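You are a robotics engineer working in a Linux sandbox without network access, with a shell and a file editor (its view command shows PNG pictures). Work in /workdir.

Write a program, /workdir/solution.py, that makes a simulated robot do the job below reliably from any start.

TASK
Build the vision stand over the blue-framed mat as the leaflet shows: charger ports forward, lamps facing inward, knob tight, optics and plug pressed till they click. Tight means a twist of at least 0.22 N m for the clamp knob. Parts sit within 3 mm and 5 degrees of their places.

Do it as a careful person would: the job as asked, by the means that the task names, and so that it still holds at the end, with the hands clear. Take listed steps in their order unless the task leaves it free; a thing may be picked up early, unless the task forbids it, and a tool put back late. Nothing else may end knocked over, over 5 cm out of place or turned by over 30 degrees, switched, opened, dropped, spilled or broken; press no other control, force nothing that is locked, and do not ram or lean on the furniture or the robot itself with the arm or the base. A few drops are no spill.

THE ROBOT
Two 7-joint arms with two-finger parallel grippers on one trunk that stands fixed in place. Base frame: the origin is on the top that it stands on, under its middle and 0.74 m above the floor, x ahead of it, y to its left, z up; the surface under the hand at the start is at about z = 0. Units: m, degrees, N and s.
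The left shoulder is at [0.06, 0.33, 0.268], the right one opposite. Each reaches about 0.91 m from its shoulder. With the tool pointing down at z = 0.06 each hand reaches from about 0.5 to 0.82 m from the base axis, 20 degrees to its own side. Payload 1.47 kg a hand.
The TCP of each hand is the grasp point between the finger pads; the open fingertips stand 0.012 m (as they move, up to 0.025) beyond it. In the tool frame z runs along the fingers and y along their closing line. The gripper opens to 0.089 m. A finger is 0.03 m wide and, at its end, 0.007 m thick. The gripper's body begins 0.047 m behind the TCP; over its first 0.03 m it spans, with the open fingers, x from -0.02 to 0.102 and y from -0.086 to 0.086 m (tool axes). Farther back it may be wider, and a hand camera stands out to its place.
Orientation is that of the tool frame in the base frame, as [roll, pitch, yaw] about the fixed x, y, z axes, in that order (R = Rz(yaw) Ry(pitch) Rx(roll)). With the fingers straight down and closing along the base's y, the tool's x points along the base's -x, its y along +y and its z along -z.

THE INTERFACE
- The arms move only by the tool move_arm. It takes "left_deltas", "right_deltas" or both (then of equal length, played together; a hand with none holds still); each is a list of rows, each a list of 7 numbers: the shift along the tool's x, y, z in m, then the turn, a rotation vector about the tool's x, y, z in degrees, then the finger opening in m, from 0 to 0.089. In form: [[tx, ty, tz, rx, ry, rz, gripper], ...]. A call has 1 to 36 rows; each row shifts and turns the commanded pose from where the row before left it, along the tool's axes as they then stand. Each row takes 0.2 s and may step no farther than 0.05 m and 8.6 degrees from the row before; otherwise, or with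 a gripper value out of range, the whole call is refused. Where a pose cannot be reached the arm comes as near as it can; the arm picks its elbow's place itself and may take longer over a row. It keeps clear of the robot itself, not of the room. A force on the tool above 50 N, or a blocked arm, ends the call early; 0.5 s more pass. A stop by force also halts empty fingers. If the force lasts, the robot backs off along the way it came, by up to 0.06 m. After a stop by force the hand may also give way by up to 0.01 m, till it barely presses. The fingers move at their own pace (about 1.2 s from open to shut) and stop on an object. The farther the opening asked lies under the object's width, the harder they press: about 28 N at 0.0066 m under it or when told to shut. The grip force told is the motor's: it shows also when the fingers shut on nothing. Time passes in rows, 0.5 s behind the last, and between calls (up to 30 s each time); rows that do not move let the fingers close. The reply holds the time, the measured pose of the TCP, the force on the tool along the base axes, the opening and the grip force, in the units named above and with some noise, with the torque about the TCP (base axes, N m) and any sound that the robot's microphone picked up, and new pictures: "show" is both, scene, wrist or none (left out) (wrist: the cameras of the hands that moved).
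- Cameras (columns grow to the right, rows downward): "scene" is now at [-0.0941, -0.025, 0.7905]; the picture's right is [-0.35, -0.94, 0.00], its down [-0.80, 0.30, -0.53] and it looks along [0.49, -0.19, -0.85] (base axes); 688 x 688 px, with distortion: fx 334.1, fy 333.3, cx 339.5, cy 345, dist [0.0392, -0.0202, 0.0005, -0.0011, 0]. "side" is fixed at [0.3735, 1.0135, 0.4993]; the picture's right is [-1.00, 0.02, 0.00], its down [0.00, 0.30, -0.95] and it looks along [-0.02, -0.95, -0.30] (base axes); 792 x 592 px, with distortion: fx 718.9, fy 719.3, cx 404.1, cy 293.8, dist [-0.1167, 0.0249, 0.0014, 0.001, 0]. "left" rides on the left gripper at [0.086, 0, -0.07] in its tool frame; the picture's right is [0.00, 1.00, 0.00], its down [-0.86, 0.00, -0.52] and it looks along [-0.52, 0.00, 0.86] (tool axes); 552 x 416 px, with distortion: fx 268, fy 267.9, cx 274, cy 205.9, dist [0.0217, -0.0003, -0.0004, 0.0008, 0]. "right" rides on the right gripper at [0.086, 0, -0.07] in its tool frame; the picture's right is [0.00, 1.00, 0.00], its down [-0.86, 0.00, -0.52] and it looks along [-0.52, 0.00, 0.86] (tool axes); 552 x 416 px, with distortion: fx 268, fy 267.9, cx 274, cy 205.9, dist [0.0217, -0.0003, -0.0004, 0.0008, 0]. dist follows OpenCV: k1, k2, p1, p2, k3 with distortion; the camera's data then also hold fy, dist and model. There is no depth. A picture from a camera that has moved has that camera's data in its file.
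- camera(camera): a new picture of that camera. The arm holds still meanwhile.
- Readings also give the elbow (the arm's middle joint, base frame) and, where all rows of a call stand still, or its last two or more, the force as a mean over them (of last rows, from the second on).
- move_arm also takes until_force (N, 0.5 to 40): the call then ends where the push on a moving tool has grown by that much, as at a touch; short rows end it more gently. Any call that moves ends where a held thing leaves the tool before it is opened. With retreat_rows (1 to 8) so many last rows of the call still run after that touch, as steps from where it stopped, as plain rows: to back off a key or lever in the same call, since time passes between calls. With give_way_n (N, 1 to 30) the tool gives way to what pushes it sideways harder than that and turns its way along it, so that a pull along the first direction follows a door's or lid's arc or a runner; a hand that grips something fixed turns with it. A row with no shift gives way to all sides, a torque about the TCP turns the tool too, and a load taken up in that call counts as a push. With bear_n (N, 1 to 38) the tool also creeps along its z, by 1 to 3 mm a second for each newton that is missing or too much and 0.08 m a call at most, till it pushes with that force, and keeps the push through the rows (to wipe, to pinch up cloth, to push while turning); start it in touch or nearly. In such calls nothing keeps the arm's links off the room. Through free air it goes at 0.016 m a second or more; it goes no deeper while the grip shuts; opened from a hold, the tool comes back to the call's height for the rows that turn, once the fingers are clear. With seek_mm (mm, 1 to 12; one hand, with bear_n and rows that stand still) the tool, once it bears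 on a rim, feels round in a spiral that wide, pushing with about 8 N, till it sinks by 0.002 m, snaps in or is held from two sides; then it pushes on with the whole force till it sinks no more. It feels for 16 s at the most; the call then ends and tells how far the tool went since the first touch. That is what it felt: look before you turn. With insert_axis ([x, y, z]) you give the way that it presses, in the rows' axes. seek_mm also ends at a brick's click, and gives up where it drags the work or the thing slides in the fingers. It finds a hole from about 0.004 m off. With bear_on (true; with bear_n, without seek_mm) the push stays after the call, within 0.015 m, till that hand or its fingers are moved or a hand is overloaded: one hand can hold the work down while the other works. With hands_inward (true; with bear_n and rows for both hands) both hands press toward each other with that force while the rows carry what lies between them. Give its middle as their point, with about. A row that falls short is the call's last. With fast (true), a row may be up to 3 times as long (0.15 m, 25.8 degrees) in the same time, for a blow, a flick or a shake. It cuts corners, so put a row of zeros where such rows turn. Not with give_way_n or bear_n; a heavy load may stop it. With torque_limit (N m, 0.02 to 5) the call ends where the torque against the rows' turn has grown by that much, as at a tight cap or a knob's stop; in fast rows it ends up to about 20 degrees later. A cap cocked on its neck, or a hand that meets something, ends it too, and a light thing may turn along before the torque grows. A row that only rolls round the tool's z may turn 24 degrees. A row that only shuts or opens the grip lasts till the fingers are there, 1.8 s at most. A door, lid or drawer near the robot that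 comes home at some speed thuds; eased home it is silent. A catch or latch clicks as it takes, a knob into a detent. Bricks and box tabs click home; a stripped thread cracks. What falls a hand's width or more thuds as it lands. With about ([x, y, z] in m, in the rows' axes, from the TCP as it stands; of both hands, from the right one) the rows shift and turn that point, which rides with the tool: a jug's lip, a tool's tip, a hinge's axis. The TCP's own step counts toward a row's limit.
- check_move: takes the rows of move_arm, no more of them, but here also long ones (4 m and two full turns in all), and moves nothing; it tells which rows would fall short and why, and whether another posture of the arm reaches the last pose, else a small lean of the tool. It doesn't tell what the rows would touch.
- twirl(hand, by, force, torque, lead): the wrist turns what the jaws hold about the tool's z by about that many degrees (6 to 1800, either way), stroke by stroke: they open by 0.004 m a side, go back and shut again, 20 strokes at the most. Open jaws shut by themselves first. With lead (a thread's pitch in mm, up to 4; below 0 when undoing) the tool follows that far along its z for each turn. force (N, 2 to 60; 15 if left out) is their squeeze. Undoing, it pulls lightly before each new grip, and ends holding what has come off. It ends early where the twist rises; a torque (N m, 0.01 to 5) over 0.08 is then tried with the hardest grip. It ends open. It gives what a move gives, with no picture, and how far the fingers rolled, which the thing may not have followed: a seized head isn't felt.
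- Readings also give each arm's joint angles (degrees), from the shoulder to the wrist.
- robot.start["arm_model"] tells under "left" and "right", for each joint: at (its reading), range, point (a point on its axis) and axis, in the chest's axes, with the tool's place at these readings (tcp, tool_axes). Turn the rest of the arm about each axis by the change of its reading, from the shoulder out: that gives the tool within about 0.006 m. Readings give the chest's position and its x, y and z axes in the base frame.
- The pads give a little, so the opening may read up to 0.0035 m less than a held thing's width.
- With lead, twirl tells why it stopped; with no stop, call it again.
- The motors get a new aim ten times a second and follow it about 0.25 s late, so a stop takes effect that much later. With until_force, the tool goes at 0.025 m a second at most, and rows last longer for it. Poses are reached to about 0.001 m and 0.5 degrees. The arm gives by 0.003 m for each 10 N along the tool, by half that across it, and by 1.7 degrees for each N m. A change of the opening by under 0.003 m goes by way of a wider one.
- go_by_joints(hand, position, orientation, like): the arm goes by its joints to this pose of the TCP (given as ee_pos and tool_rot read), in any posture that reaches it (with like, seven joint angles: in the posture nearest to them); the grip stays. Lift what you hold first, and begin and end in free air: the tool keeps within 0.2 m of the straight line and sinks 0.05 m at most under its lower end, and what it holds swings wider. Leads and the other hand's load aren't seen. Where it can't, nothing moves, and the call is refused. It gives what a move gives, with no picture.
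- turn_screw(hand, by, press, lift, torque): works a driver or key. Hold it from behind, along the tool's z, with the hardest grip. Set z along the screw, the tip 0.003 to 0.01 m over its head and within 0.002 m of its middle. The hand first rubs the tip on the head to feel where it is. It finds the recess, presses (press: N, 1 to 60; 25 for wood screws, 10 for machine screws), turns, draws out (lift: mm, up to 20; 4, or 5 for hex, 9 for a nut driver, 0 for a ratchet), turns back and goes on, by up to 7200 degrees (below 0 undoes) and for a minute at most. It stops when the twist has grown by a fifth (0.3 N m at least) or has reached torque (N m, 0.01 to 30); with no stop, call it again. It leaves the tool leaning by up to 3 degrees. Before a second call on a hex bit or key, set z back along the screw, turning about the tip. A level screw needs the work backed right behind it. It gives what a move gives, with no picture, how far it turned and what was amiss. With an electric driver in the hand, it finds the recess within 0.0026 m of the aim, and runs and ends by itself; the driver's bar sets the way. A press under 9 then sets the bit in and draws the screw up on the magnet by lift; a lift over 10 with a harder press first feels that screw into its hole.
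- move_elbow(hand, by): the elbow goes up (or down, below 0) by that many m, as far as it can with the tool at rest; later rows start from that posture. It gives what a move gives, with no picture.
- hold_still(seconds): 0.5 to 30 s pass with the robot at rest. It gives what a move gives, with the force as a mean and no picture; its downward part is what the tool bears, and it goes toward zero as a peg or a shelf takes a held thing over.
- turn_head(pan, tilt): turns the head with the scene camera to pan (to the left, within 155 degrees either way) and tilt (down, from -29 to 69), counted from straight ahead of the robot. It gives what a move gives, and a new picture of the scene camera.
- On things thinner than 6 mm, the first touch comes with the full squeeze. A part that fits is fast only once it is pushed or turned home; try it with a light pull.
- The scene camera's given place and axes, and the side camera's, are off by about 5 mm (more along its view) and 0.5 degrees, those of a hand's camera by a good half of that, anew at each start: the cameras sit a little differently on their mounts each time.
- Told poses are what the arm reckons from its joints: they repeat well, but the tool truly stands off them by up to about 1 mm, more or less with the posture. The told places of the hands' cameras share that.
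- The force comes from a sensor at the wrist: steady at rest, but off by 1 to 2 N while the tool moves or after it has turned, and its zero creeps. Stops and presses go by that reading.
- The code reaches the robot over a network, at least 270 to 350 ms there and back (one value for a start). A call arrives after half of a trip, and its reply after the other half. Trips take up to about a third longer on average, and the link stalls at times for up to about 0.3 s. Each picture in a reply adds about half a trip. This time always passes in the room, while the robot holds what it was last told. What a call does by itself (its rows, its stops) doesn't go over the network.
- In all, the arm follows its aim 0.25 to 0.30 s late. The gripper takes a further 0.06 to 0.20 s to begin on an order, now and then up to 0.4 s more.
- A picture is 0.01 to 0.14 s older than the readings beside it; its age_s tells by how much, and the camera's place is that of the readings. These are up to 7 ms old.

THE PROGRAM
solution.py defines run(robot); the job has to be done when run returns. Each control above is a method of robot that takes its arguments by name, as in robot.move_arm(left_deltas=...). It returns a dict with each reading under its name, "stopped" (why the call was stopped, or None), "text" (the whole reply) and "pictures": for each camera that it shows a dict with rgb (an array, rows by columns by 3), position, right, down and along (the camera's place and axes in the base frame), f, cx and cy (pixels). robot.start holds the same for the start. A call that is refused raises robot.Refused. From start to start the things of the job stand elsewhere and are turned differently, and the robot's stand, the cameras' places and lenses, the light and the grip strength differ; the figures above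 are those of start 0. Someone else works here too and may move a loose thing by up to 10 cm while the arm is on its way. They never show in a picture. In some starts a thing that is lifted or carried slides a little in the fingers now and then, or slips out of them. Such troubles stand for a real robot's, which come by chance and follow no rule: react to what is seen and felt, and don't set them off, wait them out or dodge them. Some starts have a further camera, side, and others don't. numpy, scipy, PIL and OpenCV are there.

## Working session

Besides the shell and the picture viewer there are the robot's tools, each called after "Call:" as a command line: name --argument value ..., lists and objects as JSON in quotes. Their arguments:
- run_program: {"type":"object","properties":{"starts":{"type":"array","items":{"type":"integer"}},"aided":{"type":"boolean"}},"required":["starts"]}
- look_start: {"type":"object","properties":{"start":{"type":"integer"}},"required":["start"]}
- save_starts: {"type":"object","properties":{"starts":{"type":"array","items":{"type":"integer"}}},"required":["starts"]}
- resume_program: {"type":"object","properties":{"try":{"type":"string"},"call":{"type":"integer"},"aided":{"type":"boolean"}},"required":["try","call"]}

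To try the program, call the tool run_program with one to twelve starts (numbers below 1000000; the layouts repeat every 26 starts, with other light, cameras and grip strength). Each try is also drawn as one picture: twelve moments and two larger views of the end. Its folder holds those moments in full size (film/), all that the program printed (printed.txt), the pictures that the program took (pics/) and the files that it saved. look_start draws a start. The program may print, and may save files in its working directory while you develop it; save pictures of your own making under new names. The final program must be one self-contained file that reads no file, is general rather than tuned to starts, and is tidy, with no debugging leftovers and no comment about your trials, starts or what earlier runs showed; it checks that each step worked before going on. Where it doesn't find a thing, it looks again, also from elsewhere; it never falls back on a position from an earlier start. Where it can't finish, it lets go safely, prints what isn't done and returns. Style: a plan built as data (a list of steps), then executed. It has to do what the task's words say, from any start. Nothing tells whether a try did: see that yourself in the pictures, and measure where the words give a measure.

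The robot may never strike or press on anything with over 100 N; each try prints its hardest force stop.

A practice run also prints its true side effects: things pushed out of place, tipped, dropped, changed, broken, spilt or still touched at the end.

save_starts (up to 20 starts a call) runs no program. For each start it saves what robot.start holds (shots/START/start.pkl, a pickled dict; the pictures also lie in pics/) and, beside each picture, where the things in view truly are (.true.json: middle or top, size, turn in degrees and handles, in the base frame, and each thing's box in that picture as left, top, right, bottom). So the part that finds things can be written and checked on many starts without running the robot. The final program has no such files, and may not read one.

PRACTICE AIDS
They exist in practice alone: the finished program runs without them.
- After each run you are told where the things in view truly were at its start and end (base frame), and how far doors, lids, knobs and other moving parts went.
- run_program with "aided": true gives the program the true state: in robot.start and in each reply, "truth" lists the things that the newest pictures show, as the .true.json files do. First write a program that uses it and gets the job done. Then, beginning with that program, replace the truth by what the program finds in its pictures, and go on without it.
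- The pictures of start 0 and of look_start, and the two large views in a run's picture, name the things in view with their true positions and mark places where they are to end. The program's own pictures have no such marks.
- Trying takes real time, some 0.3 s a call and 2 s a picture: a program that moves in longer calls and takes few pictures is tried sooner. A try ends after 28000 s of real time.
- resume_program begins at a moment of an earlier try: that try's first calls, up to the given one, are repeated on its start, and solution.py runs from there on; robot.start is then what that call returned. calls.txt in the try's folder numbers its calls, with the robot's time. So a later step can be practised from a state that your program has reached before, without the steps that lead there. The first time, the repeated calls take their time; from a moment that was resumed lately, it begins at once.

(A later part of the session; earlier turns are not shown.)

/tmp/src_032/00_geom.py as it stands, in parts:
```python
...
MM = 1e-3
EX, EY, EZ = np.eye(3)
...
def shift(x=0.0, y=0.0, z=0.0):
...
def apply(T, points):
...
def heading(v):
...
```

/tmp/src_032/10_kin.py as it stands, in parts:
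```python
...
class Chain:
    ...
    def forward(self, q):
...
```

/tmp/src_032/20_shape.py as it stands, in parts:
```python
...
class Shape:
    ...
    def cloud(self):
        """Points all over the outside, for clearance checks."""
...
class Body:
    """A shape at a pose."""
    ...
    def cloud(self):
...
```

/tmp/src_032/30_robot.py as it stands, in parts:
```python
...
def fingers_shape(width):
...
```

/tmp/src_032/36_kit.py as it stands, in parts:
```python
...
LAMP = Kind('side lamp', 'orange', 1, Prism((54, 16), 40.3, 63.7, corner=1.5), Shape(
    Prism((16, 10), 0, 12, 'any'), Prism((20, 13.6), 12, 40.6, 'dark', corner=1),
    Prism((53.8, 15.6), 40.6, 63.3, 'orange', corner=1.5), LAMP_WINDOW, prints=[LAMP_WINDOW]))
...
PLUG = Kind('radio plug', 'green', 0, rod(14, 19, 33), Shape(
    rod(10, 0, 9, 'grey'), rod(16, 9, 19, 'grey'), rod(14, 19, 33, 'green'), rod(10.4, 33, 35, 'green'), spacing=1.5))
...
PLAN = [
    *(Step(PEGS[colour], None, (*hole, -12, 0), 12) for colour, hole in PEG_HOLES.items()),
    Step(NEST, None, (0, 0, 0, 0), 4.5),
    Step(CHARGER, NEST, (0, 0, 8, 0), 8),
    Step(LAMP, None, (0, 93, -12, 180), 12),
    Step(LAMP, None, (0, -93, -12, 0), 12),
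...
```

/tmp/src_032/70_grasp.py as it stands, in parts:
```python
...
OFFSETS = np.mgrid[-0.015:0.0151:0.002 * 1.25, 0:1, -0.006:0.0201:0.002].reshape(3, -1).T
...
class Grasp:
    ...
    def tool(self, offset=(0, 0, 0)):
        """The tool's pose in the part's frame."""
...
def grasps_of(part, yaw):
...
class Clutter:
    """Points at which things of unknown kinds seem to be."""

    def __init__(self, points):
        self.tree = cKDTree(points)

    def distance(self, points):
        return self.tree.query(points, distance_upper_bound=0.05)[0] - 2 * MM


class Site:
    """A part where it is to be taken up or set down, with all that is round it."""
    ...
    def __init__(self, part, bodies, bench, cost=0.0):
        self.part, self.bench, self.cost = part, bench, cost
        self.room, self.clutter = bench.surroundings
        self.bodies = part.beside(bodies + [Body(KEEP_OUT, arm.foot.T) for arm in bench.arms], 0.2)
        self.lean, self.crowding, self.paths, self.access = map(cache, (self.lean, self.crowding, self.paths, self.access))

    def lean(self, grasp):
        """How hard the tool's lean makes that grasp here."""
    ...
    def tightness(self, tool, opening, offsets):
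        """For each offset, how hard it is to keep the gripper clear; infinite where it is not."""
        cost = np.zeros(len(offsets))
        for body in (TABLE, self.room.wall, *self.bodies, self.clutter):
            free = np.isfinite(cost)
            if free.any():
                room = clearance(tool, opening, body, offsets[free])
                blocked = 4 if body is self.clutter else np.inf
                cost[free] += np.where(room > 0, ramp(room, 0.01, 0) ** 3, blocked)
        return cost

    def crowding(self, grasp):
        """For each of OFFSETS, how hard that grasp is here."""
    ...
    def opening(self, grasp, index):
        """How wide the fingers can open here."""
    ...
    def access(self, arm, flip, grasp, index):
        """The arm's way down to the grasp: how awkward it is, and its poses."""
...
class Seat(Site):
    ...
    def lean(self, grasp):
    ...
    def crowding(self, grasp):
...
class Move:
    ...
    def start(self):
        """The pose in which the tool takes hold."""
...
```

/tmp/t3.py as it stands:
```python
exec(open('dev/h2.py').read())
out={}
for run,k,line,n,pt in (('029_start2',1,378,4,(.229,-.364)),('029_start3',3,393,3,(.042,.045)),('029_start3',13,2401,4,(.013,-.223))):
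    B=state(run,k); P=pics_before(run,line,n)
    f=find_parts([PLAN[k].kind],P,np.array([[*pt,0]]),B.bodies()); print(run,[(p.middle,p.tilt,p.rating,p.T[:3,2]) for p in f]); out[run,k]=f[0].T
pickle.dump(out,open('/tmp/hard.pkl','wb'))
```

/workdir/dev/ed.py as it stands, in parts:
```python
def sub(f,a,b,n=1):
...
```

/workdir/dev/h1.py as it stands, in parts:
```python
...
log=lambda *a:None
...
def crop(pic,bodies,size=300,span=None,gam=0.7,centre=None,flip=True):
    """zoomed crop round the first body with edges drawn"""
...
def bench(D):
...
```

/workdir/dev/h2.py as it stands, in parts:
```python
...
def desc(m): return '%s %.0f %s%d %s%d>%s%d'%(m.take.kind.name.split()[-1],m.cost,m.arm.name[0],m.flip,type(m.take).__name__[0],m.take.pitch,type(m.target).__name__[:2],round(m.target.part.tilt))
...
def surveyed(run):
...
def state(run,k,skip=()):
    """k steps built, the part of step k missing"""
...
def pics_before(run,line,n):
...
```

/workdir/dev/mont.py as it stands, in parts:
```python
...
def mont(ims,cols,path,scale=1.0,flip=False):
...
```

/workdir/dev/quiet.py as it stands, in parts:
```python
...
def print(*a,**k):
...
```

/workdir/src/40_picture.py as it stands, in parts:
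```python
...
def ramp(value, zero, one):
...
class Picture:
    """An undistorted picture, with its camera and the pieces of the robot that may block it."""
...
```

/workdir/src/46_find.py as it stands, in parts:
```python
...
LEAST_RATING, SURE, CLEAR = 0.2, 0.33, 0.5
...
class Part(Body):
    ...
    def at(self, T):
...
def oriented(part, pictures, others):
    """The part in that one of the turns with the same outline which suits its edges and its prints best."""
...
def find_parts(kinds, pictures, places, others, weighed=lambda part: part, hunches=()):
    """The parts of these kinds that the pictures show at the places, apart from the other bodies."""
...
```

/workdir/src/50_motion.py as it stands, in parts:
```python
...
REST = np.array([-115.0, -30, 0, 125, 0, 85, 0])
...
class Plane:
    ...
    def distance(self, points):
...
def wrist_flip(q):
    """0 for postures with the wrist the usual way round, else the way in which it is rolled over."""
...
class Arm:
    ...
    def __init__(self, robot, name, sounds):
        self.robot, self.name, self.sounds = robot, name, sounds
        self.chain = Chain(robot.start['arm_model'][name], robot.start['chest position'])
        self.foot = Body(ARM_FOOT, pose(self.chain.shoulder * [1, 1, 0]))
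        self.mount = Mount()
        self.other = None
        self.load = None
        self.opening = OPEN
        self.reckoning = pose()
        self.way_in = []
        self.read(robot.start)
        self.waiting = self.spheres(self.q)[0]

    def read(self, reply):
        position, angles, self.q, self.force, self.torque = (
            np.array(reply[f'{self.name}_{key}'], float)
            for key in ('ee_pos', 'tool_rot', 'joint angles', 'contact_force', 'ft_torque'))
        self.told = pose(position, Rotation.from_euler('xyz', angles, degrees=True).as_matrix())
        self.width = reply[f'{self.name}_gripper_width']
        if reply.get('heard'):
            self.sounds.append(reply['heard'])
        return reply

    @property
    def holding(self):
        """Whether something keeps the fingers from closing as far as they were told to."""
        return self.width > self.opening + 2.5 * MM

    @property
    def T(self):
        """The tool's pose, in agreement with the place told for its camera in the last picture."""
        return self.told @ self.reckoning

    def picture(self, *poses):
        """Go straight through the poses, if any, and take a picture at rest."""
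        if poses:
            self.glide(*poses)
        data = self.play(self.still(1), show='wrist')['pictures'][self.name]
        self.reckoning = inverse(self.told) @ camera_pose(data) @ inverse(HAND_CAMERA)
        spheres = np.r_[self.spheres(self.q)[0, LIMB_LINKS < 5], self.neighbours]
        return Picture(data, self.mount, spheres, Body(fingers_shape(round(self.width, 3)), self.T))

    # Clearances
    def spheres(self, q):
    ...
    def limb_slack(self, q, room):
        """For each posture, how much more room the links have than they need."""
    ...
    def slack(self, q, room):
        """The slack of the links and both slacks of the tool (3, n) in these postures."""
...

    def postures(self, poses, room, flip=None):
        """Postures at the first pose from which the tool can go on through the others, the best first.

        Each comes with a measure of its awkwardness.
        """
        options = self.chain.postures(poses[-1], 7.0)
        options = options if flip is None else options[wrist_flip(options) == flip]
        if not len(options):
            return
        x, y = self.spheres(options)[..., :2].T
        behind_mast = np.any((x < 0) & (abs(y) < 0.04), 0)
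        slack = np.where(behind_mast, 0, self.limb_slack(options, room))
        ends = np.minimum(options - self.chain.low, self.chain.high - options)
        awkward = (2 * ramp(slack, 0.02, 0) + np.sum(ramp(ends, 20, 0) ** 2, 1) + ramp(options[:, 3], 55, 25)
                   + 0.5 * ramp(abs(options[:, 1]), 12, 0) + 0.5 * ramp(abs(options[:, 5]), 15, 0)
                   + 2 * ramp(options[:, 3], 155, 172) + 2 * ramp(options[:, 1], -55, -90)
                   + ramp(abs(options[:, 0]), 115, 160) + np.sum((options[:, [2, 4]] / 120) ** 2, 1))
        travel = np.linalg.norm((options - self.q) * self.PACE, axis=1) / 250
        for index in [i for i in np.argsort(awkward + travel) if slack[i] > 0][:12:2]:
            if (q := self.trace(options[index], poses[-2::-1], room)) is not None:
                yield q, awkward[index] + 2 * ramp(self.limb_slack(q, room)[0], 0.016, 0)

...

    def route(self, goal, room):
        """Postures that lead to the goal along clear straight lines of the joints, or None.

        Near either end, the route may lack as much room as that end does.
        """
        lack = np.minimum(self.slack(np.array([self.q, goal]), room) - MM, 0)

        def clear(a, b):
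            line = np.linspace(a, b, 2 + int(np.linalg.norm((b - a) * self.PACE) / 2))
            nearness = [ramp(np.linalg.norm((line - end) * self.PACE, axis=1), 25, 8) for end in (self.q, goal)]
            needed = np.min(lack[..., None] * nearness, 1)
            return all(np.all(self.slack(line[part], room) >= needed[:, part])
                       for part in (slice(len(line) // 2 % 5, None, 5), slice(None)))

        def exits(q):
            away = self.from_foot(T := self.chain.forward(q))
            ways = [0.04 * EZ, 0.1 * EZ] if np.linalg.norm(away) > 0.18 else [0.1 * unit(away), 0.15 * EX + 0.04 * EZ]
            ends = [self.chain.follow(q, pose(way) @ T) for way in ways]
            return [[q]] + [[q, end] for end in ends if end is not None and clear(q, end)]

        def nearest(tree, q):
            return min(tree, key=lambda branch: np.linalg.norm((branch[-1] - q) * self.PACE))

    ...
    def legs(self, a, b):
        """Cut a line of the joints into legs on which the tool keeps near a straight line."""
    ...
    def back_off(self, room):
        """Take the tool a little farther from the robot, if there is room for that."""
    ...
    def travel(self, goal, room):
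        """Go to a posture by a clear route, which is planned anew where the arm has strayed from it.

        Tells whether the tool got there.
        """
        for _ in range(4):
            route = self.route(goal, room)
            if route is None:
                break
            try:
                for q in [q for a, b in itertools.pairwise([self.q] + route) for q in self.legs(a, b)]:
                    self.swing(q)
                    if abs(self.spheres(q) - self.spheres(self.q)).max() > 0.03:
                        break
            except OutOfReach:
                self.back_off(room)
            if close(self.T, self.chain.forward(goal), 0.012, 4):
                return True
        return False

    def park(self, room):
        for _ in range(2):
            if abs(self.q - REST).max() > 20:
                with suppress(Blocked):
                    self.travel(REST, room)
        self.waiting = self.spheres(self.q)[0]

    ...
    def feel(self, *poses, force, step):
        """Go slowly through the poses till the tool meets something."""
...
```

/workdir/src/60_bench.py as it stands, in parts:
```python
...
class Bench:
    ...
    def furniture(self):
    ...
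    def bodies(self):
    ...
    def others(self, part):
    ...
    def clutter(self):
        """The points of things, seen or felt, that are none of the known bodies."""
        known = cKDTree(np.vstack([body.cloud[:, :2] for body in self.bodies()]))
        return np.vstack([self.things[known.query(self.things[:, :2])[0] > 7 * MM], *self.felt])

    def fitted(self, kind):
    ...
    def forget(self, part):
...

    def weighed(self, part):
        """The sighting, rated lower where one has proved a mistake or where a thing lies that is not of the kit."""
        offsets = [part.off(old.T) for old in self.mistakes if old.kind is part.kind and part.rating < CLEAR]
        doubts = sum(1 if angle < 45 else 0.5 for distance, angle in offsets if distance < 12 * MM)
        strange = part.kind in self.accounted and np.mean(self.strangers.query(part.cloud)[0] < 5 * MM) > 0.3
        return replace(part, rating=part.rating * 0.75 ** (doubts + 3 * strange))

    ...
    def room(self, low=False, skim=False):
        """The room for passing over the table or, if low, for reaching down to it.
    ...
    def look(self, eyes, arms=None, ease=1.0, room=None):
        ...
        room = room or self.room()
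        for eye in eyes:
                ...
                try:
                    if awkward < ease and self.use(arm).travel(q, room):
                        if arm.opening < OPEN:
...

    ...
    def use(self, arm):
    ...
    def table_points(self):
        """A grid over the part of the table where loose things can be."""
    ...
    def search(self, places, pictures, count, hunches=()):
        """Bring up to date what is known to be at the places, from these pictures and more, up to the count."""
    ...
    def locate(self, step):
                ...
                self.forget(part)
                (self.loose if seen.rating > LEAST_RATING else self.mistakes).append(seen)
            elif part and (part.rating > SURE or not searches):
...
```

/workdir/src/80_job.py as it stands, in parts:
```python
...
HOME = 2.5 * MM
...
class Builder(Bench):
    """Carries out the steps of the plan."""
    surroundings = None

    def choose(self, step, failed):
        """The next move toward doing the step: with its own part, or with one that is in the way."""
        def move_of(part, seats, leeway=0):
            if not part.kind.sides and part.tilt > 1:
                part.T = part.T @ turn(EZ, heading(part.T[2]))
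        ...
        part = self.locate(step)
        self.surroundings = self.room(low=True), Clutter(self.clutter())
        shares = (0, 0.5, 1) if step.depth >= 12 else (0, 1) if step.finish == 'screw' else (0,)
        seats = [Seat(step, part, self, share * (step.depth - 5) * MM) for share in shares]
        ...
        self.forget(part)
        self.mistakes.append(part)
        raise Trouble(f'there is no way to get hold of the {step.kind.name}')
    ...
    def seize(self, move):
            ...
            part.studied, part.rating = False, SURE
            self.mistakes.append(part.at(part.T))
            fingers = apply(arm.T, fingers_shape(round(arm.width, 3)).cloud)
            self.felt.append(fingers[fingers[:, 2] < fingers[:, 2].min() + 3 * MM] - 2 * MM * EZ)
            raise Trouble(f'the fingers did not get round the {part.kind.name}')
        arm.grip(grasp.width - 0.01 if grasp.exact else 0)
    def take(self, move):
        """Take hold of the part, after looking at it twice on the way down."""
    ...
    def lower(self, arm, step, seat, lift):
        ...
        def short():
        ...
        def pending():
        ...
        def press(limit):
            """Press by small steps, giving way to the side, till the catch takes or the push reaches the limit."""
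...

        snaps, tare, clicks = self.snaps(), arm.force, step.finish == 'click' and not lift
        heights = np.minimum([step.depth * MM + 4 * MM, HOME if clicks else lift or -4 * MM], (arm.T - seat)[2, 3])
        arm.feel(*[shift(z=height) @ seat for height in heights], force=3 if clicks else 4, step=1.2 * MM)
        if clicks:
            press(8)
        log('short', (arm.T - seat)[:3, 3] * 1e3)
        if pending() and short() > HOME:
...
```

```bash
cd /workdir && for r in runs/03[0-3]_*; do echo -n "$(basename $r) J:$(grep -c 'go_by_joints' $r/log.txt) ref:$(grep -c REFUSED $r/log.txt) oor:$(grep -c 'out of reach' $r/log.txt) noway:$(grep -c 'no clear way' $r/log.txt) dq: "; grep -o " dq[0-9]* q\[[^]]*\]" $r/log.txt | sed 's/ dq//' | awk '$1>30{printf "%s ", $1}'; echo; done; cat dev/t_route.py; cat dev/h2.py
```

```text
030_start10 J:191 ref:5 oor:0 noway:0 dq: 
030_start11 J:315 ref:1 oor:0 noway:0 dq: 
030_start12 J:207 ref:2 oor:0 noway:0 dq: 150 251 
030_start15 J:245 ref:2 oor:1 noway:0 dq: 
030_start16 J:154 ref:1 oor:0 noway:0 dq: 
030_start18 J:207 ref:5 oor:0 noway:0 dq: 
031_start19 J:333 ref:11 oor:0 noway:0 dq: 148 53 
031_start20 J:132 ref:7 oor:0 noway:0 dq: 
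031_start21 J:196 ref:0 oor:0 noway:0 dq: 
031_start22 J:435 ref:5 oor:0 noway:0 dq: 103 44 
031_start23 J:212 ref:0 oor:0 noway:0 dq: 59 
031_start24 J:182 ref:0 oor:0 noway:0 dq: 
032_start25 J:544 ref:2 oor:4 noway:0 dq: 
032_start52 J:211 ref:2 oor:0 noway:0 dq: 
032_start53 J:213 ref:2 oor:0 noway:0 dq: 50 188 
032_start54 J:314 ref:20 oor:2 noway:1 dq: 35 
032_start56 J:266 ref:18 oor:0 noway:1 dq: 
032_start57 J:644 ref:12 oor:0 noway:0 dq: 44 
033_start25 J:372 ref:4 oor:0 noway:0 dq: 
033_start31 J:423 ref:20 oor:21 noway:3 dq: 
033_start58 J:258 ref:12 oor:9 noway:0 dq: 
033_start59 J:220 ref:8 oor:3 noway:19 dq: 50 155 
033_start61 J:302 ref:7 oor:4 noway:0 dq: 
033_start69 J:270 ref:4 oor:0 noway:0 dq: 
exec(open('dev/h2.py').read())
Z=[]
def swing(a,q):
    line=np.linspace(a.q,q,12)
    if a.load: Z.extend(a.load.at(a.chain.forward(x)@a.load.T).cloud[:,2].min() for x in line)
    a.q=q; a.told=a.chain.forward(q)
def glide(a,*poses,**k):
    for T in poses:
        q=a.chain.follow(a.q,T)
        if q is None: raise OutOfReach('x')
        a.q=q; a.told=T
Arm.swing,Arm.glide,Arm.feel=swing,glide,glide
for s in sys.argv[2:]:
    B=surveyed(s) if '_' in s else world(int(s),0); out=[]; t0=time.time()
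    for a in B.arms: a.told=a.chain.forward(a.q)
    B.locate=lambda st:max((p for p in B.loose if p.kind is st.kind),key=lambda p:p.rating)
    for st in PLAN[:int(sys.argv[1])]:
        failed=[]; B.set_aside.clear()
        for _ in range(8):
            m=B.choose(st,failed); a=m.arm; p=m.source.part; Z.clear()
            try:
                B.approach(m,m.source,m.take); a.glide(*a.way_in); a.width=m.take.width; B.forget(p)
                a.load=replace(p,T=inverse(m.give.tool(OFFSETS[m.index]))); B.carry(m); a.glide(*[T for T in a.way_in if T[2,3]<a.T[2,3]]); a.load=None; a.withdraw()
            except Trouble as e:
                out.append('\n   !! %s %s load=%s\n'%(desc(m),e,bool(a.load))); failed.append((a,m.start,5)); a.load=None
                if p not in B.loose: B.loose.append(p)
                continue
            out.append('%s%s:%d/%d'%(p.kind.name.split()[-1][:4],'' if isinstance(m.target,Seat) else '*',len(Z)//12,max(Z)*100))
            if isinstance(m.target,Seat): break
            B.loose.append(m.target.part); B.set_aside[p.kind]+=1
        B.built[st]=Part(st.kind.shape,B.goal(st),st.kind)
    print(s,' '.join(out),'%.0fs'%(time.time()-t0),flush=True)
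import sys
exec(open('dev/h1.py').read())
def helds():
    for d in pickle.load(open('/tmp/held.pkl','rb')):
        p=Picture.__new__(Picture); p.__dict__.update({k:d[k] for k in('rgb','K','size','told','spheres')}); p.mount=Mount(d['error']); p.fingers=Body(fingers_shape(round(d['width'],3)),d['tool'])
        kind=next(k for k in KIT if k.name==d['name'])
        yield d,p,Part(kind.shape,d['T'],kind)
import re
def events(run,pat):
    last=0
    for l in open('runs/'+run+'/log.txt'):
        if l.startswith('    pic'): last=int(l.split()[1])
        elif re.search(pat,l): yield last,l
def kind_of(n): return next(k for k in KIT if k.name.endswith(n))
def unslim(d):
    p=Picture.__new__(Picture); p.__dict__.update({k:d[k] for k in('K','size','told','spheres')}); p.rgb=cv2.imdecode(d['rgb'],1); p.mount=Mount(d['error']); p.fingers=Body(fingers_shape(round(d['width'],3)),d['tool']); return p
def studies(pat):
    for d in pickle.load(open('/tmp/study.pkl','rb')):
        if re.search(pat,d['name']): yield d,[unslim(p) for p in d['pics']],bench(d),kind_of(d['name'])
def world(s,k):
    w=pickle.load(open('dev/worlds.pkl','rb'))[s]; B=bench(w); B.__class__=Builder; K={k.name:k for k in KIT}
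    B.loose=[Part(K[n].shape,T,K[n],1,(),True) for n,T,r in w['loose']]; B.things=w['things']; B.calibrated=list(B.arms)
    for a in B.arms: a.q=REST.copy(); a.waiting=a.spheres(a.q)[0]
    for st in PLAN[:k]:
        B.forget(next(p for p in B.loose if p.kind is st.kind)); B.built[st]=Part(st.kind.shape,B.goal(st),st.kind)
    return B
def dropped(seed):
    r=np.random.default_rng(seed); s=r.choice([14,4,20,6,17,5,0,2,22,12,1,7,9]); k=seed%17; B=world(s,k); st=PLAN[k]
    p=next(p for p in B.loose if p.kind is st.kind); B.forget(p)
    for q in B.loose: q.rating=.9
    u=r.random(); A=pose() if u<.25 else turn(EX,180) if u<.45 else turn(EX,90)@turn(EZ,90*r.integers(4))
    if st.kind in (COLUMN,LAMP) or (st.kind.name[-3:] in('peg','pin','lug') and u<.38): A=turn(EX,90)@turn(EZ,180*r.integers(2))
    if st.kind in (NEST,BOOM,COLLAR) and .45<u<.9: A=turn(EX,180*(u>.7))
    if st.kind is COLLAR and u<.9: A=pose()
    while True:
        pos=p.middle+np.clip(r.uniform(-.4,1.5),0,1)*(B.goal(st)[:3,3]-p.middle)+r.normal(size=3)*.05
        for h in (0,DECK):
            q=p.at(stencil_of(p.shape).standing((pose(pos)@turn(EZ,r.uniform(0,360))@A@pose(-p.shape.middle))[None],h)[0])
            if min(min(b.distance(q.cloud+.001*EZ).min(),q.distance(b.cloud-.001*EZ).min()) for b in B.bodies())>0 and (h==0 or B.plate.distance(q.middle[None]*[1,1,0]+.008*EZ)[0]<-.005) and among(q.middle[None],B.table_points())[0]:
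                B.loose.append(q); return s,B,st,q
def desc(m): return '%s %.0f %s%d %s%d>%s%d'%(m.take.kind.name.split()[-1],m.cost,m.arm.name[0],m.flip,type(m.take).__name__[0],m.take.pitch,type(m.target).__name__[:2],round(m.target.part.tilt))

def light_load(run,want):
    """only the wanted pictures of a run"""
    fh=open('runs/'+run+'/p.pks','rb'); i=-1; M={}; P={}; D=dict(start=int(run.split('start')[1]))
    while True:
        try: d=pickle.load(fh)
        except Exception: break
        if 'rgb' in d:
            i+=1
            if i in want:
                p=Picture.__new__(Picture); p.__dict__.update({k:v for k,v in d.items() if k not in('error','tool')}); p.mount=M.setdefault(d['hand'],Mount()); p.fingers=Body(fingers_shape(round(d['width'],3)),d['tool']); P[i]=p
        elif 'plate' in d: D['plate']=d['plate']; M.setdefault(d['hand'],Mount()).error=d['error']
    return D,P
def surveyed(run):
    f='/tmp/w_%s.pkl'%run
    if not os.path.exists(f):
        n=next(events(run,'^found'))[0]+1; D,P=light_load(run,range(n)); B=bench(D); B.calibrated=list(B.arms); B.search(B.table_points(),list(P.values()),n)
        pickle.dump(dict(D,loose=[(p.kind.name,p.T,p.rating) for p in B.loose],things=B.things),open(f,'wb'))
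    w=pickle.load(open(f,'rb')); B=bench(w); B.__class__=Builder; K={k.name:k for k in KIT}
    B.loose=[Part(K[n].shape,T,K[n],max(r,.6),(),True) for n,T,r in w['loose']]; B.things=w['things']; B.calibrated=list(B.arms)
    B.strangers=cKDTree(B.clutter()); B.accounted=set(KIT)
    for a in B.arms: a.q=REST.copy(); a.waiting=a.spheres(a.q)[0]
    return B
def state(run,k,skip=()):
    """k steps built, the part of step k missing"""
    B=surveyed(run)
    for i,st in enumerate(PLAN[:k+1]):
        if i in skip: continue
        B.forget(next(p for p in B.loose if p.kind is st.kind))
        if i<k: B.built[st]=Part(st.kind.shape,B.goal(st),st.kind)
    return B
def pics_before(run,line,n):
    last=max(int(l.split()[1]) for l in open('runs/'+run+'/log.txt').readlines()[:line] if l.startswith('    pic'))
    return list(light_load(run,range(last-n+1,last+1))[1].values())
```

```bash
cd /workdir && cat > /tmp/fl.py <<'E'
import re,glob,numpy as np
for r in sorted(glob.glob('runs/03[0-3]_*')):
    L=open(r+'/log.txt').read().split('\n'); n=f=w=0; lastq=None; ref=[0,0]
    for a,b in zip(L,L[1:]):
        m=re.search(r' q\[([^]]*)\]',a)
        if m:
            q=np.array(m.group(1).split(),float); lastq=q
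            if abs(q[0]+q[2]-25)>180: w+=1
            if 'wrist' in b and ' w 88' in b:
                n+=1; f+= q[5]<0 and abs(q[4])>90
    print(r[5:],n,f,'wound',w,end=' | ')
E
python3 /tmp/fl.py; echo; grep -h -B1 -A2 " dq1[0-9][0-9] \| dq2[0-9][0-9] " runs/03[0-3]_*/log.txt | grep -v pic | sed "s/  */ /g; s/ F \[[^]]*\]//; s/ M \[[^]]*\]//; s/go_by_joints/J/" | cut -c1-150; sed -n 1,30p src/35_parts.py; cat dev/rs.py; grep -n "def bench" -A14 dev/h1.py
```

```text
030_start10 38 0 wound 0 | 030_start11 73 0 wound 0 | 030_start12 56 0 wound 0 | 030_start15 58 0 wound 0 | 030_start16 44 0 wound 0 | 030_start18 62 0 wound 0 | 031_start19 70 1 wound 0 | 031_start20 38 0 wound 0 | 031_start21 38 0 wound 0 | 031_start22 142 0 wound 0 | 031_start23 42 0 wound 0 | 031_start24 38 0 wound 0 | 032_start25 299 0 wound 0 | 032_start52 45 0 wound 0 | 032_start53 49 0 wound 1 | 032_start54 75 0 wound 0 | 032_start56 60 0 wound 0 | 032_start57 202 0 wound 0 | 033_start25 101 4 wound 0 | 033_start31 114 0 wound 0 | 033_start58 51 1 wound 0 | 033_start59 37 0 wound 12 | 033_start61 63 1 wound 0 | 033_start69 69 0 wound 0 | 
 #299 move_arm r 5r t 812.8 p [470.6 35.3 126.9] w 55.1 28.0 
 #300 J r t 816.5 p [470.9 -81.1 204.2] w 43.9 0.1 dq150 q[ 23 3 6 118 6 58 -84] stopped (right hand): the held thing left the tool; the commanded pos
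TROUBLE the right arm was stopped: stopped (right hand): the held thing left the tool; the commanded pose is now the measured one
 #301 move_arm r 3r t 818.3 p [470.1 -80.6 202.3] w 58.8 0.1 
--
 #547 move_arm r 6r t 1573.4 p [ 478.1 -385.2 145. ] w 33.7 0.1 
 #548 J r t 1574.6 p [ 478.1 -385.1 144.6] w 33.7 0.0 dq251 q[ 4 -3 -11 135 0 48 108] stopped (right hand): the held thing left the tool; the commande
TROUBLE the right arm was stopped: stopped (right hand): the held thing left the tool; the commanded pose is now the measured one
 #549 move_arm r 3r t 1576.4 p [ 478.1 -385.1 144.5] w 48.3 0.0 
--
 #66 J r t 179.7 p [322.1 -20.6 504.8] w 88.8 0.0 dq0 q[ 32 -39 24 122 -24 60 57]
 #67 J r t 184.5 p [ 33.1 -154.7 668.6] w 88.8 0.2 dq148 q[ 134 -49 19 107 119 -78 -137]
 #68 J r t 186.7 p [-284. -166.7 690. ] w 88.8 0.2 dq53 q[ 160 -41 13 117 109 -24 -144]
 #69 J r t 188.9 p [-369. -274. 548.5] w 88.8 0.0 dq1 q[140 -50 21 136 66 29 -96]
--
 #218 move_arm l 5r t 667.0 p [ 421.9 -257.6 124.2] w 19.1 0.8 
 #219 J l t 668.6 p [ 422.1 -257.6 123.8] w 0.0 21.3 dq103 q[55 53 6 56 -5 72 10] stopped (left hand): the held thing left the tool; the commanded pos
TROUBLE the left arm was stopped: stopped (left hand): the held thing left the tool; the commanded pose is now the measured one
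 #220 move_arm l 3r t 670.8 p [ 422.2 -257.8 124.5] w 34.8 0.1 
--
found 18 [('clamp knob', np.float64(0.76), array([353., 208., 11.]), 0), ('clamp collar', np.float64(0.74), array([443., 151., 5.]), 0), ('part nest',
 #64 J r t 203.0 p [ 11.1 -245.2 515.7] w 88.8 0.0 dq188 q[ -13 52 -150 133 -52 136 26]
 #65 J r t 205.7 p [ -58.4 -596.9 304.9] w 88.8 0.1 dq2 q[-10 4 -78 116 -31 116 51]
 #66 J r t 207.5 p [ 186.6 -640. 354.7] w 88.8 0.0 dq0 q[ -6 -20 -44 108 -20 106 62]
--
 #269 move_arm l 20r t 784.9 p [ 59.1 -71.1 232.6] w 68.0 0.0 
 #270 J l t 791.4 p [109.3 -66.2 561.3] w 68.0 0.1 dq155 q[-120 45 -172 123 35 54 85]
 #271 J r t 812.9 p [ 319.6 -403.9 242.8] w 88.8 0.1 dq1 q[-42 -34 15 142 17 82 -78]
 #272 J r t 815.5 p [ 98.2 -123.8 137. ] w 88.8 0.0 dq2 q[ 32 -37 29 161 33 77 -157]
# ---------------------------------------------------------------- the kit

DECK = 16 * MM
PEG_HOLES = {'black': (62, -62), 'yellow': (62, 62), 'green': (-62, -62), 'red': (-62, 62)}
PLATE = Shape(
    Prism((239.6, 219.6), -16, -0.5, 'grey', (25, 0), 5),
    Prism((112, 112), -0.2, 0, 'blue'), Prism((68, 68), -0.2, 0),
    *(rod(20.8, -0.2, 0, colour, at) for colour, at in PEG_HOLES.items()),
    *(rod(9, -13, 0, at=at) for at in PEG_HOLES.values()),
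    Prism((17.2, 11.2), -13, -0.5, at=(0, 93)), Prism((17.2, 11.2), -13, -0.5, at=(0, -93)),
    Prism((47.6, 53.6), -0.5, 41.5, 'dark', (113, 0)), Prism((31, 31), -0.5, 40, at=(113, 0)),
    Prism((34, 34), 39.5, 41.5, at=(113, 0)),
    rod(6, -0.5, 4.5, 'any', (18, 0)), rod(6, -0.5, 4.5, 'any', (-18, 0)), spacing=3)

# The furniture of the workplace, in the base plate's frame: x away from the robot, origin on the mat.
LEAFLET = Shape(Prism((310, 420), -30, 0, 'any'), spacing=5)
RACK = Shape(Prism((240, 88), 0, 14, 'any', corner=5), spacing=4)
FURNITURE = [
    (RACK, shift(-0.005, 0.19, -DECK)),
    (LEAFLET, shift(0.202, 0, -DECK) @ turn(EY, -60.5) @ shift(0.155)),
    (Shape(Prism((60, 400), 0, 130, 'any'), spacing=8), shift(0.335, 0, -DECK)),
    (Shape(Prism((130, 300), 0, 60, 'any', (-120, 50)), Prism((180, 400), 0, 70, 'any'),
           Prism((130, 360), 0, 180, 'any', (20, 20)), Prism((80, 360), 0, 320, 'any', (50, 20)), spacing=8),
     shift(0.3, 0.59, -DECK)),
]
WALL = shift(0.403) @ turn(EY, -90)
BERTH = np.array([-0.012, 0, 0.008])  # Kept from the leaflets, on top of the usual gaps, when passing them.
TABLE_LOW, TABLE_HIGH = np.array([-0.39, -0.335]), np.array([0.39, 0.48])


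import pickle
def restore(robot,run,nbuilt):
    """Builder as it was in an earlier run at the resumed call"""
    robot.start.setdefault('arm_model',pickle.load(open('/workdir/shots/%d/start.pkl'%(int(run.split('start')[1])%26),'rb'))['arm_model'])
    B=Builder(robot); fh=open('/workdir/runs/'+run+'/p.pks','rb'); pics=[]; A={a.name:a for a in B.arms}
    while True:
        try: d=pickle.load(fh)
        except Exception: break
        if 'rgb' in d:
            if len(pics)<18:
                p=Picture.__new__(Picture); p.__dict__.update({k:v for k,v in d.items() if k not in('error','tool')}); p.mount=A[d['hand']].mount; p.fingers=Body(fingers_shape(round(d['width'],3)),d['tool']); pics.append(p)
        elif 'plate' in d: B.plate=Body(PLATE,d['plate']); A[d['hand']].mount.error=d['error']; B.calibrated.append(A[d['hand']])
    for st in PLAN[:nbuilt]: B.built[st]=Part(st.kind.shape,B.goal(st),st.kind)
    B.loose=find_parts(B.missing(),pics,B.table_points(),[B.plate]+B.furniture())
    B.active=max(B.arms,key=lambda a:abs(a.q-REST).max())
    for a in B.arms: a.opening=a.width; a.waiting=a.spheres(REST)[0]
    return B
84:def bench(D):
85-    class R: start=pickle.load(open(f'/workdir/shots/{D["start"]%26}/start.pkl','rb'))
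86-    B=Bench(R); B.plate=Body(PLATE,D['plate']); return B
87-def miss(part,s):
88-    nm=part.kind.name; nm='corner peg' if 'peg' in nm else NAMES.get(nm,nm)
89-    ts=[t for t in lay.truth(s%26) if t['name']==nm]
90-    if not ts: return 0,0,0
91-    t=min(ts,key=lambda t:np.linalg.norm(part.middle-t['centre']))
92-    dy={'side lamp':-90,'part nest':90,'demo charger':90,'camera arm':90}.get(nm,0); per=360/part.kind.sides if part.kind.sides else 0
93-    return np.linalg.norm(part.middle-t['centre'])*1e3,part.tilt-t['tilt'],((heading(part.T[:,0])-t['yaw']-dy+per/2)%per-per/2 if per and not t['tilt'] else 0)
```

```bash
cd /workdir && cp -r src /tmp/src_033 && cat > /tmp/e1.py <<'E'
exec(open('dev/ed.py').read())
f='src/50_motion.py'
sub(f,"""        self.waiting = self.spheres(self.q)[0]

    def read""","""        self.waiting = self.bulk()

    def read""")
sub(f,"""    @property
    def neighbours(self):""","""    def bulk(self):
        \"\"\"Spheres round the arm as it stands, fingers and all.\"\"\"
        return np.r_[self.spheres(self.q)[0], [[*apply(self.T, -0.02 * EZ), 0.06]]]

    @property
    def neighbours(self):""")
sub(f,"""    def postures(self, poses, room, flip=None):
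        \"\"\"Postures at the first pose from which the tool can go on through the others, the best first.

        Each comes with a measure of its awkwardness.
        \"\"\"
        options = self.chain.postures(poses[-1], 7.0)
        options = options if flip is None else options[wrist_flip(options) == flip]
""","""    def postures(self, poses, room, flip=0):
        \"\"\"Postures at the first pose from which the tool can go on through the others, the best first.

        Each comes with a measure of its awkwardness. Those that are reached only by way of the mast are left out.
        \"\"\"
        options = self.chain.postures(poses[-1], 7.0)
        options = options[(wrist_flip(options) == flip) & (abs(options[:, 0] + options[:, 2] - 25) < 180)]
""")
sub(f,"""    def route(self, goal, room):
        \"\"\"Postures that lead to the goal along clear straight lines of the joints, or None.

        Near either end, the route may lack as much room as that end does.
        \"\"\"
        lack = np.minimum(self.slack(np.array([self.q, goal]), room) - MM, 0)

        def clear(a, b):
            line = np.linspace(a, b, 2 + int(np.linalg.norm((b - a) * self.PACE) / 2))
            nearness = [ramp(np.linalg.norm((line - end) * self.PACE, axis=1), 25, 8) for end in (self.q, goal)]
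            needed = np.min(lack[..., None] * nearness, 1)
            return all(""","""    def stride(self, a, b):
        \"\"\"How far the joints have to go between postures.\"\"\"
        return np.linalg.norm((a - b) * self.PACE, axis=-1)

    def route(self, goal, room, dead_ends):
        \"\"\"Postures that lead to the goal along clear straight lines of the joints, or None.

        Near either end, the route may lack as much room as that end does.
        \"\"\"
        lack = np.minimum(self.slack(np.array([self.q, goal]), room) - MM, 0)

        def clear(a, b):
            line = np.linspace(a, b, 2 + int(self.stride(a, b) / 2))
            if any(self.stride(line, end).min() < 5 for end in dead_ends):
                return False
            needed = np.min(lack[..., None] * [ramp(self.stride(line, end), 25, 8) for end in (self.q, goal)], 1)
            return all(""")
sub(f,"key=lambda branch: np.linalg.norm((branch[-1] - q) * self.PACE))","key=lambda branch: self.stride(branch[-1], q))")
sub(f,"""        travel = np.linalg.norm((options - self.q) * self.PACE, axis=1) / 250
        for index in [i for i in np.argsort(awkward + travel) if slack[i] > 0][:12:2]:""","""        for index in [i for i in np.argsort(awkward + self.stride(options, self.q) / 250) if slack[i] > 0][:12:2]:""")
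sub(f,"""        for _ in range(4):
            route = self.route(goal, room)
""","""        dead_ends = []
        for _ in range(5):
            route = self.route(goal, room, dead_ends)
""")
sub(f,"""            except OutOfReach:
                self.back_off(room)
""","""            except OutOfReach:
                dead_ends.append(self.q + 6 * (q - self.q) / max(self.stride(q, self.q), 1))
                self.back_off(room)
""")
sub(f,"""                    self.travel(REST, room)
        self.waiting = self.spheres(self.q)[0]""","""                    self.travel(REST, room)
        self.waiting = self.bulk()""")
f='src/60_bench.py'
sub(f,"if awkward < ease and self.use(arm).travel(q, room):","if awkward < ease and self.use(arm).limb_slack(q, room) > 0 and arm.travel(q, room):")
sub(f,"""        \"\"\"The points of things, seen or felt, that are none of the known bodies.\"\"\"
        known = cKDTree(np.vstack([body.cloud[:, :2] for body in self.bodies()]))
        return np.vstack([self.things[known.query(self.things[:, :2])[0] > 7 * MM], *self.felt])
""","""        \"\"\"The points of things seen that are none of the known bodies.\"\"\"
        known = cKDTree(np.vstack([body.cloud[:, :2] for body in self.bodies()]))
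        return self.things[known.query(self.things[:, :2])[0] > 7 * MM]
""")
sub(f,"""    def weighed(self, part):""","""    def doubt(self, part):
        self.mistakes.append(replace(part, pictures=()))

    def weighed(self, part):""")
sub(f,"(self.loose if seen.rating > LEAST_RATING else self.mistakes).append(seen)","(self.loose.append if seen.rating > LEAST_RATING else self.doubt)(seen)")
f='src/70_grasp.py'
sub(f,"""    \"\"\"Points at which things of unknown kinds seem to be.\"\"\"

    def __init__(self, points):
        self.tree = cKDTree(points)
""","""    \"\"\"Points at which things of unknown kinds seem to be, and the cost of going there all the same.\"\"\"

    def __init__(self, points, cost):
        self.tree, self.cost = cKDTree(points), cost
""")
sub(f,"self.room, self.clutter = bench.surroundings","self.room, *self.clutter = bench.surroundings()")
sub(f,"""*self.bodies, self.clutter):""","""*self.bodies, *self.clutter):""")
sub(f,"""                blocked = 4 if body is self.clutter else np.inf
                cost[free] += np.where(room > 0, ramp(room, 0.01, 0) ** 3, blocked)
""","""                cost[free] += np.where(room > 0, ramp(room, 0.01, 0) ** 3, getattr(body, 'cost', np.inf))
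""")
sub(f,"self.room, *self.clutter = bench.surroundings()","self.room, *self.clutter = bench.surroundings")
f='src/80_job.py'
sub(f,"""    surroundings = None

""","""    surroundings = None

    def take_stock(self):
        self.surroundings = self.room(low=True), Clutter(self.clutter(), 4), *self.felt

""")
s=open(f).read().replace("self.surroundings = self.room(low=True), Clutter(self.clutter())\n","self.take_stock()\n").replace("self.mistakes.append(part)","self.doubt(part)"); open(f,'w').write(s)
sub(f,"""            self.mistakes.append(part.at(part.T))
            fingers = apply(arm.T, fingers_shape(round(arm.width, 3)).cloud)
            self.felt.append(fingers[fingers[:, 2] < fingers[:, 2].min() + 3 * MM] - 2 * MM * EZ)
""","""            self.doubt(part)
            self.felt.append(Clutter(arm.under_fingers(), 8))
""")
sub(f,"""        snaps, tare, clicks = self.snaps(), arm.force, step.finish == 'click' and not lift
        heights = np.minimum([step.depth * MM + 4 * MM, HOME if clicks else lift or -4 * MM], (arm.T - seat)[2, 3])
        arm.feel(*[shift(z=height) @ seat for height in heights], force=3 if clicks else 4, step=1.2 * MM)
        if clicks:
            press(8)
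""","""        def sink():
            heights = np.minimum([step.depth * MM + 4 * MM, HOME if clicks else lift or -4 * MM], (arm.T - seat)[2, 3])
            arm.feel(*[shift(z=height) @ seat for height in heights], force=3 if clicks else 4, step=1.2 * MM)

        snaps, tare, clicks = self.snaps(), arm.force, step.finish == 'click' and not lift
        sink()
        if clicks:
            press(8)
        elif pending() and short() > HOME:
            sink()
""")
f='src/50_motion.py'
sub(f,"""        return Picture(data, self.mount, spheres, Body(fingers_shape(round(self.width, 3)), self.T))
""","""        return Picture(data, self.mount, spheres, self.fingers())

    def fingers(self):
        return Body(fingers_shape(round(self.width, 3)), self.T)

    def under_fingers(self):
        \"\"\"Points just under the lowest part of the fingers.\"\"\"
        points = self.fingers().cloud - 4 * MM * EZ
        return points[(points[:, 2] < points[:, 2].min() + 0.02) & (self.fingers().distance(points) > 1.5 * MM)]
""")
E
python3 /tmp/e1.py && ./mk.sh dev/spy.py dev/quiet.py && grep -n "mistakes\|surroundings\|felt" src/*.py | cut -c1-160; sed -n 1,30p dev/h1.py; grep -h -A3 "^short \[.*\]" runs/03[0-3]_*/log.txt | grep seek_mm | sed 's/.*went since the first touch: //' | cut -c1-30 | awk -F, '{print int($3*-1000)}' | sort -n | uniq -c
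```

```text
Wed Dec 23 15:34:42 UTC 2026
src/60_bench.py:21:        self.loose, self.built, self.mistakes, self.last_seen = [], {}, [], {}
src/60_bench.py:22:        self.things, self.felt, self.set_aside = np.zeros((0, 3)), [], Counter()
src/60_bench.py:59:        self.mistakes.append(replace(part, pictures=()))
src/60_bench.py:63:        offsets = [part.off(old.T) for old in self.mistakes if old.kind is part.kind and part.rating < CLEAR]
src/60_bench.py:220:                self.mistakes = [old for old in self.mistakes if old.kind is not kind]
src/70_grasp.py:137:        self.room, *self.clutter = bench.surroundings
src/80_job.py:16:    surroundings = None
src/80_job.py:19:        self.surroundings = self.room(low=True), Clutter(self.clutter(), 4), *self.felt
src/80_job.py:93:            self.felt.append(Clutter(arm.under_fingers(), 8))
src/80_job.py:358:        self.felt.clear()
import glob,os,time
for f in sorted(glob.glob('/workdir/src/*.py')): exec(compile(open(f).read(),f,'exec'))
for f in ('dev/pic0.py','dev/mont.py'): exec(open('/workdir/'+f).read())
import pickle
log=lambda *a:None
truth_near=truth_in_hand=note=lambda *a:''
sys.path.insert(0,'/workdir')
np.set_printoptions(precision=2,suppress=True,linewidth=170)
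def crop(pic,bodies,size=300,span=None,gam=0.7,centre=None,flip=True):
    """zoomed crop round the first body with edges drawn"""
    b=bodies[0] if bodies else None
    c3=b.middle if centre is None else centre
    c=pic.project(c3); r=(span or b.shape.radius*1.25)/pic.pixel_size(c3); k=size/(2*r)
    im=cv2.warpAffine(pic.rgb,np.array([[k,0,size/2-k*c[0]],[0,k,size/2-k*c[1]]]),(size,size),flags=cv2.INTER_CUBIC)
    im=(255*(im/255.)**gam).astype(np.uint8)
    for b in bodies:
        p,t,bd,_=b.shape.edges(apply(inverse(b.T),pic.eye)); uv=(pic.project(p,b.T)-c)*k+size/2
        for u,x in zip(uv,bd):
            if abs(u).max()<5000: cv2.circle(im,tuple(np.round(u*4).astype(int).tolist()),3,(0,255,255) if x else (255,0,255),-1,cv2.LINE_AA,2)
    return np.ascontiguousarray(im[::-1,::-1]) if flip else im
def ortho(pic,T,xr,yr,res,grid=10,gam=0.7):
    p=Pic.__new__(Pic); p.rgb=pic.rgb; p.f=np.diag(pic.K)[:2]; p.c=pic.K[:2,2]; p.dist=np.zeros(5); p.T=pic.T
    return p.ortho(T,xr,yr,res,grid,gam)
def label(im,t): cv2.putText(im,t,(2,im.shape[0]-4),0,0.42,(0,0,0),3); cv2.putText(im,t,(2,im.shape[0]-4),0,0.42,(255,255,0),1); return im
def load(run):
    if isinstance(run,int): run=glob.glob('/workdir/runs/%03d_*'%run)[0]
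    M={}; out=[]
    if os.path.exists(run+'/p.pks'):
        D=dict(pics=[]); fh=open(run+'/p.pks','rb')
        while True:
     38 0
      9 1
      8 2
     10 3
      3 4
      1 6
      3 7
      2 8
      1 9
     31 10
     11 11
      3 12
      7 15
      4 16
      1 18
      3 19
      1 37
      1 38
      4 39
```

```bash
cd /workdir && export OMP_NUM_THREADS=1 OPENBLAS_NUM_THREADS=1 && sed -i 's/a.waiting=a.spheres(a.q)\[0\]/a.told=a.chain.forward(a.q); a.waiting=a.bulk()/' dev/h2.py && cat > dev/t_felt.py <<'E'
exec(open('dev/h2.py').read())
run='033_start31'
B=state(run,7,skip=(7,)); st=PLAN[7]
print([(p.kind.name,np.round(p.middle*1e3),round(p.tilt)) for p in B.loose if p.kind in(LAMP,PLUG)])
for p in [p for p in B.loose if p.kind is LAMP]: B.forget(p)
pics=pics_before(run,563,4); pl=B.table_points(); pl=pl[np.linalg.norm(pl-[.303,.217,0],axis=1)<.05]
p=oriented(find_parts([LAMP],pics,pl,B.bodies())[0],pics,B.bodies()); print(p.middle,p.tilt,p.rating); B.loose.append(p)
B.locate=lambda st:p
failed=[]
for i in range(4):
    t=time.time(); m=B.choose(st,failed); a=m.arm
    a.width=m.source.opening(m.take,m.index); a.told=m.start
    print(desc(m),m.take.azimuth,OFFSETS[m.index]*1e3,m.start[:3,3]*1e3,m.start[:3,1],a.fingers().cloud[:,2].min(),'%.0fs'%(time.time()-t))
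    a.told=shift(z=.008)@m.start
    B.felt.append(Clutter(a.under_fingers(),8)); failed.append((a,m.start,1.5))
E
python3 dev/t_felt.py
```

```text
[('side lamp', array([302., 217.,  14.]), 83), ('radio plug', array([322., 313.,   8.]), 90)]
[0.3  0.22 0.01] 82.42272121862773 0.6299447197743767
lamp 16 l0 G60>Sp0 90 [ 0.  0. -2.] [298.58 246.36  38.19] [ 0.88  0.38 -0.3 ] 0.0038809379475574918 8s
lamp 29 l0 G45>Sp0 90 [-2.5  0.  -4. ] [296.74 250.63  38.21] [ 0.88  0.38 -0.3 ] 0.003132223098741019 7s
plug 16 r0 P0>Sp90 0.13203414071496425 [15.  0.  4.] [307.25 312.55  28.52] [-0.  1. -0.] 0.004858625333666461 12s
plug 17 l0 G60>Sp0 0 [-10.   0.   4.] [322.37 322.89  31.34] [ 1.   -0.01  0.  ] 0.0022709890142763763 15s
```

```bash
cd /workdir && export OMP_NUM_THREADS=1 OPENBLAS_NUM_THREADS=1 && cat > /tmp/t2.py <<'E'
exec(open('dev/h2.py').read())
B=surveyed('033_start58'); a=B.arms[0]
a.q=np.array([-6.5,-52.7,63,147.6,-132,-72,-42.4]); a.told=a.chain.forward(a.q); print(a.T[:3,3])
de=[]
for i in range(5):
    t=time.time(); r=a.route(REST,B.room(),de)
    print([(np.round(q),np.round(a.chain.forward(q)[:3,3]*1e3)) for q in r[:1]] if r else None,'%.0fs'%(time.time()-t))
    if not r: break
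    q=a.legs(a.q,r[0])[0]; de.append(a.q+6*(q-a.q)/max(a.stride(q,a.q),1))
E
python3 /tmp/t2.py
```

```text
[0.07 0.1  0.16]
[(array([-115.,  -30.,    0.,  125.,    0.,   85.,    0.]), array([-76., 623., 349.]))] 0s
[(array([  -6.,  -54.,   58.,  143., -136.,  -78.,  -41.]), array([ 66., 102., 198.]))] 0s
[(array([ 28., -41.,  -6., 110., -30.,  -3., -55.]), array([370., 190., 877.]))] 1s
None 2s
```

```bash
cd /workdir && export OMP_NUM_THREADS=1 OPENBLAS_NUM_THREADS=1 && sed -n '1,7p' dev/t_felt.py > /tmp/t3.py && cat >> /tmp/t3.py <<'E'
B.take_stock(); src=Site(p,B.others(p),B)
G=[(src.crowding(g).min(),g) for g in grasps_of(p,heading(B.plate.T[:,0])) if np.isfinite(src.lean(g))]
G=sorted([g for g in G if np.isfinite(g[0])],key=lambda g:g[0])
for c,g in G[:24]:
    i=src.crowding(g).argmin(); T=p.T@g.tool(OFFSETS[i])
    print('%.1f'%c,type(g).__name__,round(g.azimuth),g.pitch,g.width,OFFSETS[i]*1e3,T[:3,1],[round(src.access(a,0,g,i)[0],1) for a in B.arms])
mont([crop(x,[p]+B.furniture()[:1],400,span=.08) for x in pics],4,'/tmp/a.png')
E
python3 /tmp/t3.py
```

```text
[('side lamp', array([302., 217.,  14.]), 83), ('radio plug', array([322., 313.,   8.]), 90)]
[0.3  0.22 0.01] 82.42272121862773 0.6299447197743767
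4.8 Pinch 290 0 0.055 [ 0.  0. 10.] [ 0.94  0.34 -0.  ] [np.float64(2.8), np.float64(0.0)]
4.8 Pinch 110 0 0.055 [ 0.  0. 10.] [-0.94 -0.34 -0.  ] [np.float64(3.5), np.float64(0.0)]
5.3 Pinch 300 0 0.057 [ 0.  0. 10.] [ 0.86  0.5  -0.  ] [np.float64(3.7), np.float64(0.0)]
5.3 Pinch 120 0 0.057 [ 0.  0. 10.] [-0.86 -0.5  -0.  ] [np.float64(2.3), np.float64(0.0)]
5.4 Pinch 280 0 0.058 [ 0.  0. 12.] [ 0.98  0.18 -0.  ] [np.float64(4.0), np.float64(0.0)]
5.4 Pinch 100 0 0.058 [ 0.  0. 12.] [-0.98 -0.18 -0.  ] [np.float64(2.3), np.float64(0.0)]
5.7 Pinch 310 0 0.06 [ 0.  0. 12.] [ 0.76  0.64 -0.  ] [np.float64(2.3), np.float64(0.0)]
5.7 Pinch 130 0 0.06 [ 0.  0. 12.] [-0.76 -0.64  0.  ] [np.float64(3.0), np.float64(0.0)]
5.7 Pinch 270 0 0.059 [ 0.  0. 12.] [1. 0. 0.] [np.float64(3.0), np.float64(0.0)]
5.7 Pinch 90 0 0.059 [ 0.  0. 12.] [-1. -0.  0.] [np.float64(3.6), np.float64(0.0)]
5.7 Pinch 140 0 0.059 [ 0.  0. 12.] [-0.64 -0.77 -0.  ] [np.float64(3.9), np.float64(0.0)]
5.7 Pinch 320 0 0.059 [ 0.  0. 12.] [0.64 0.77 0.  ] [np.float64(3.3), np.float64(0.0)]
5.8 Pinch 80 0 0.059 [ 0.  0. 10.] [-0.99  0.17 -0.  ] [np.float64(2.7), np.float64(0.1)]
5.8 Pinch 260 0 0.059 [ 0.  0. 10.] [ 0.99 -0.17  0.  ] [np.float64(2.3), np.float64(0.0)]
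5.9 Pinch 105 -25 0.057 [-7.5  0.  10. ] [-0.97 -0.26  0.  ] [np.float64(0.7), np.float64(0.1)]
5.9 Pinch 285 25 0.056 [ 7.5  0.  10. ] [ 0.97  0.26 -0.  ] [np.float64(0.7), np.float64(0.1)]
6.0 Pinch 105 25 0.057 [ 7.5  0.  10. ] [-0.97 -0.26  0.  ] [np.float64(2.9), inf]
6.0 Pinch 285 -25 0.057 [-7.5  0.  10. ] [ 0.97  0.26 -0.  ] [np.float64(2.8), inf]
6.0 Pinch 70 0 0.063 [-2.5  0.   8. ] [-0.94  0.34 -0.  ] [np.float64(2.4), np.float64(0.3)]
6.0 Pinch 250 0 0.063 [2.5 0.  8. ] [ 0.94 -0.34  0.  ] [np.float64(3.9), np.float64(0.0)]
6.2 Pinch 60 0 0.069 [-2.5  0.  12. ] [-0.87  0.5  -0.  ] [np.float64(3.6), np.float64(0.1)]
6.3 Pinch 300 -25 0.058 [-5.  0.  8.] [ 0.86  0.5  -0.  ] [np.float64(3.8), np.float64(0.0)]
6.3 Pinch 120 25 0.058 [5. 0. 8.] [-0.86 -0.5  -0.  ] [np.float64(3.1), np.float64(0.3)]
6.3 Pinch 300 25 0.058 [ 7.5  0.  10. ] [ 0.86  0.5  -0.  ] [np.float64(0.6), np.float64(0.1)]
```

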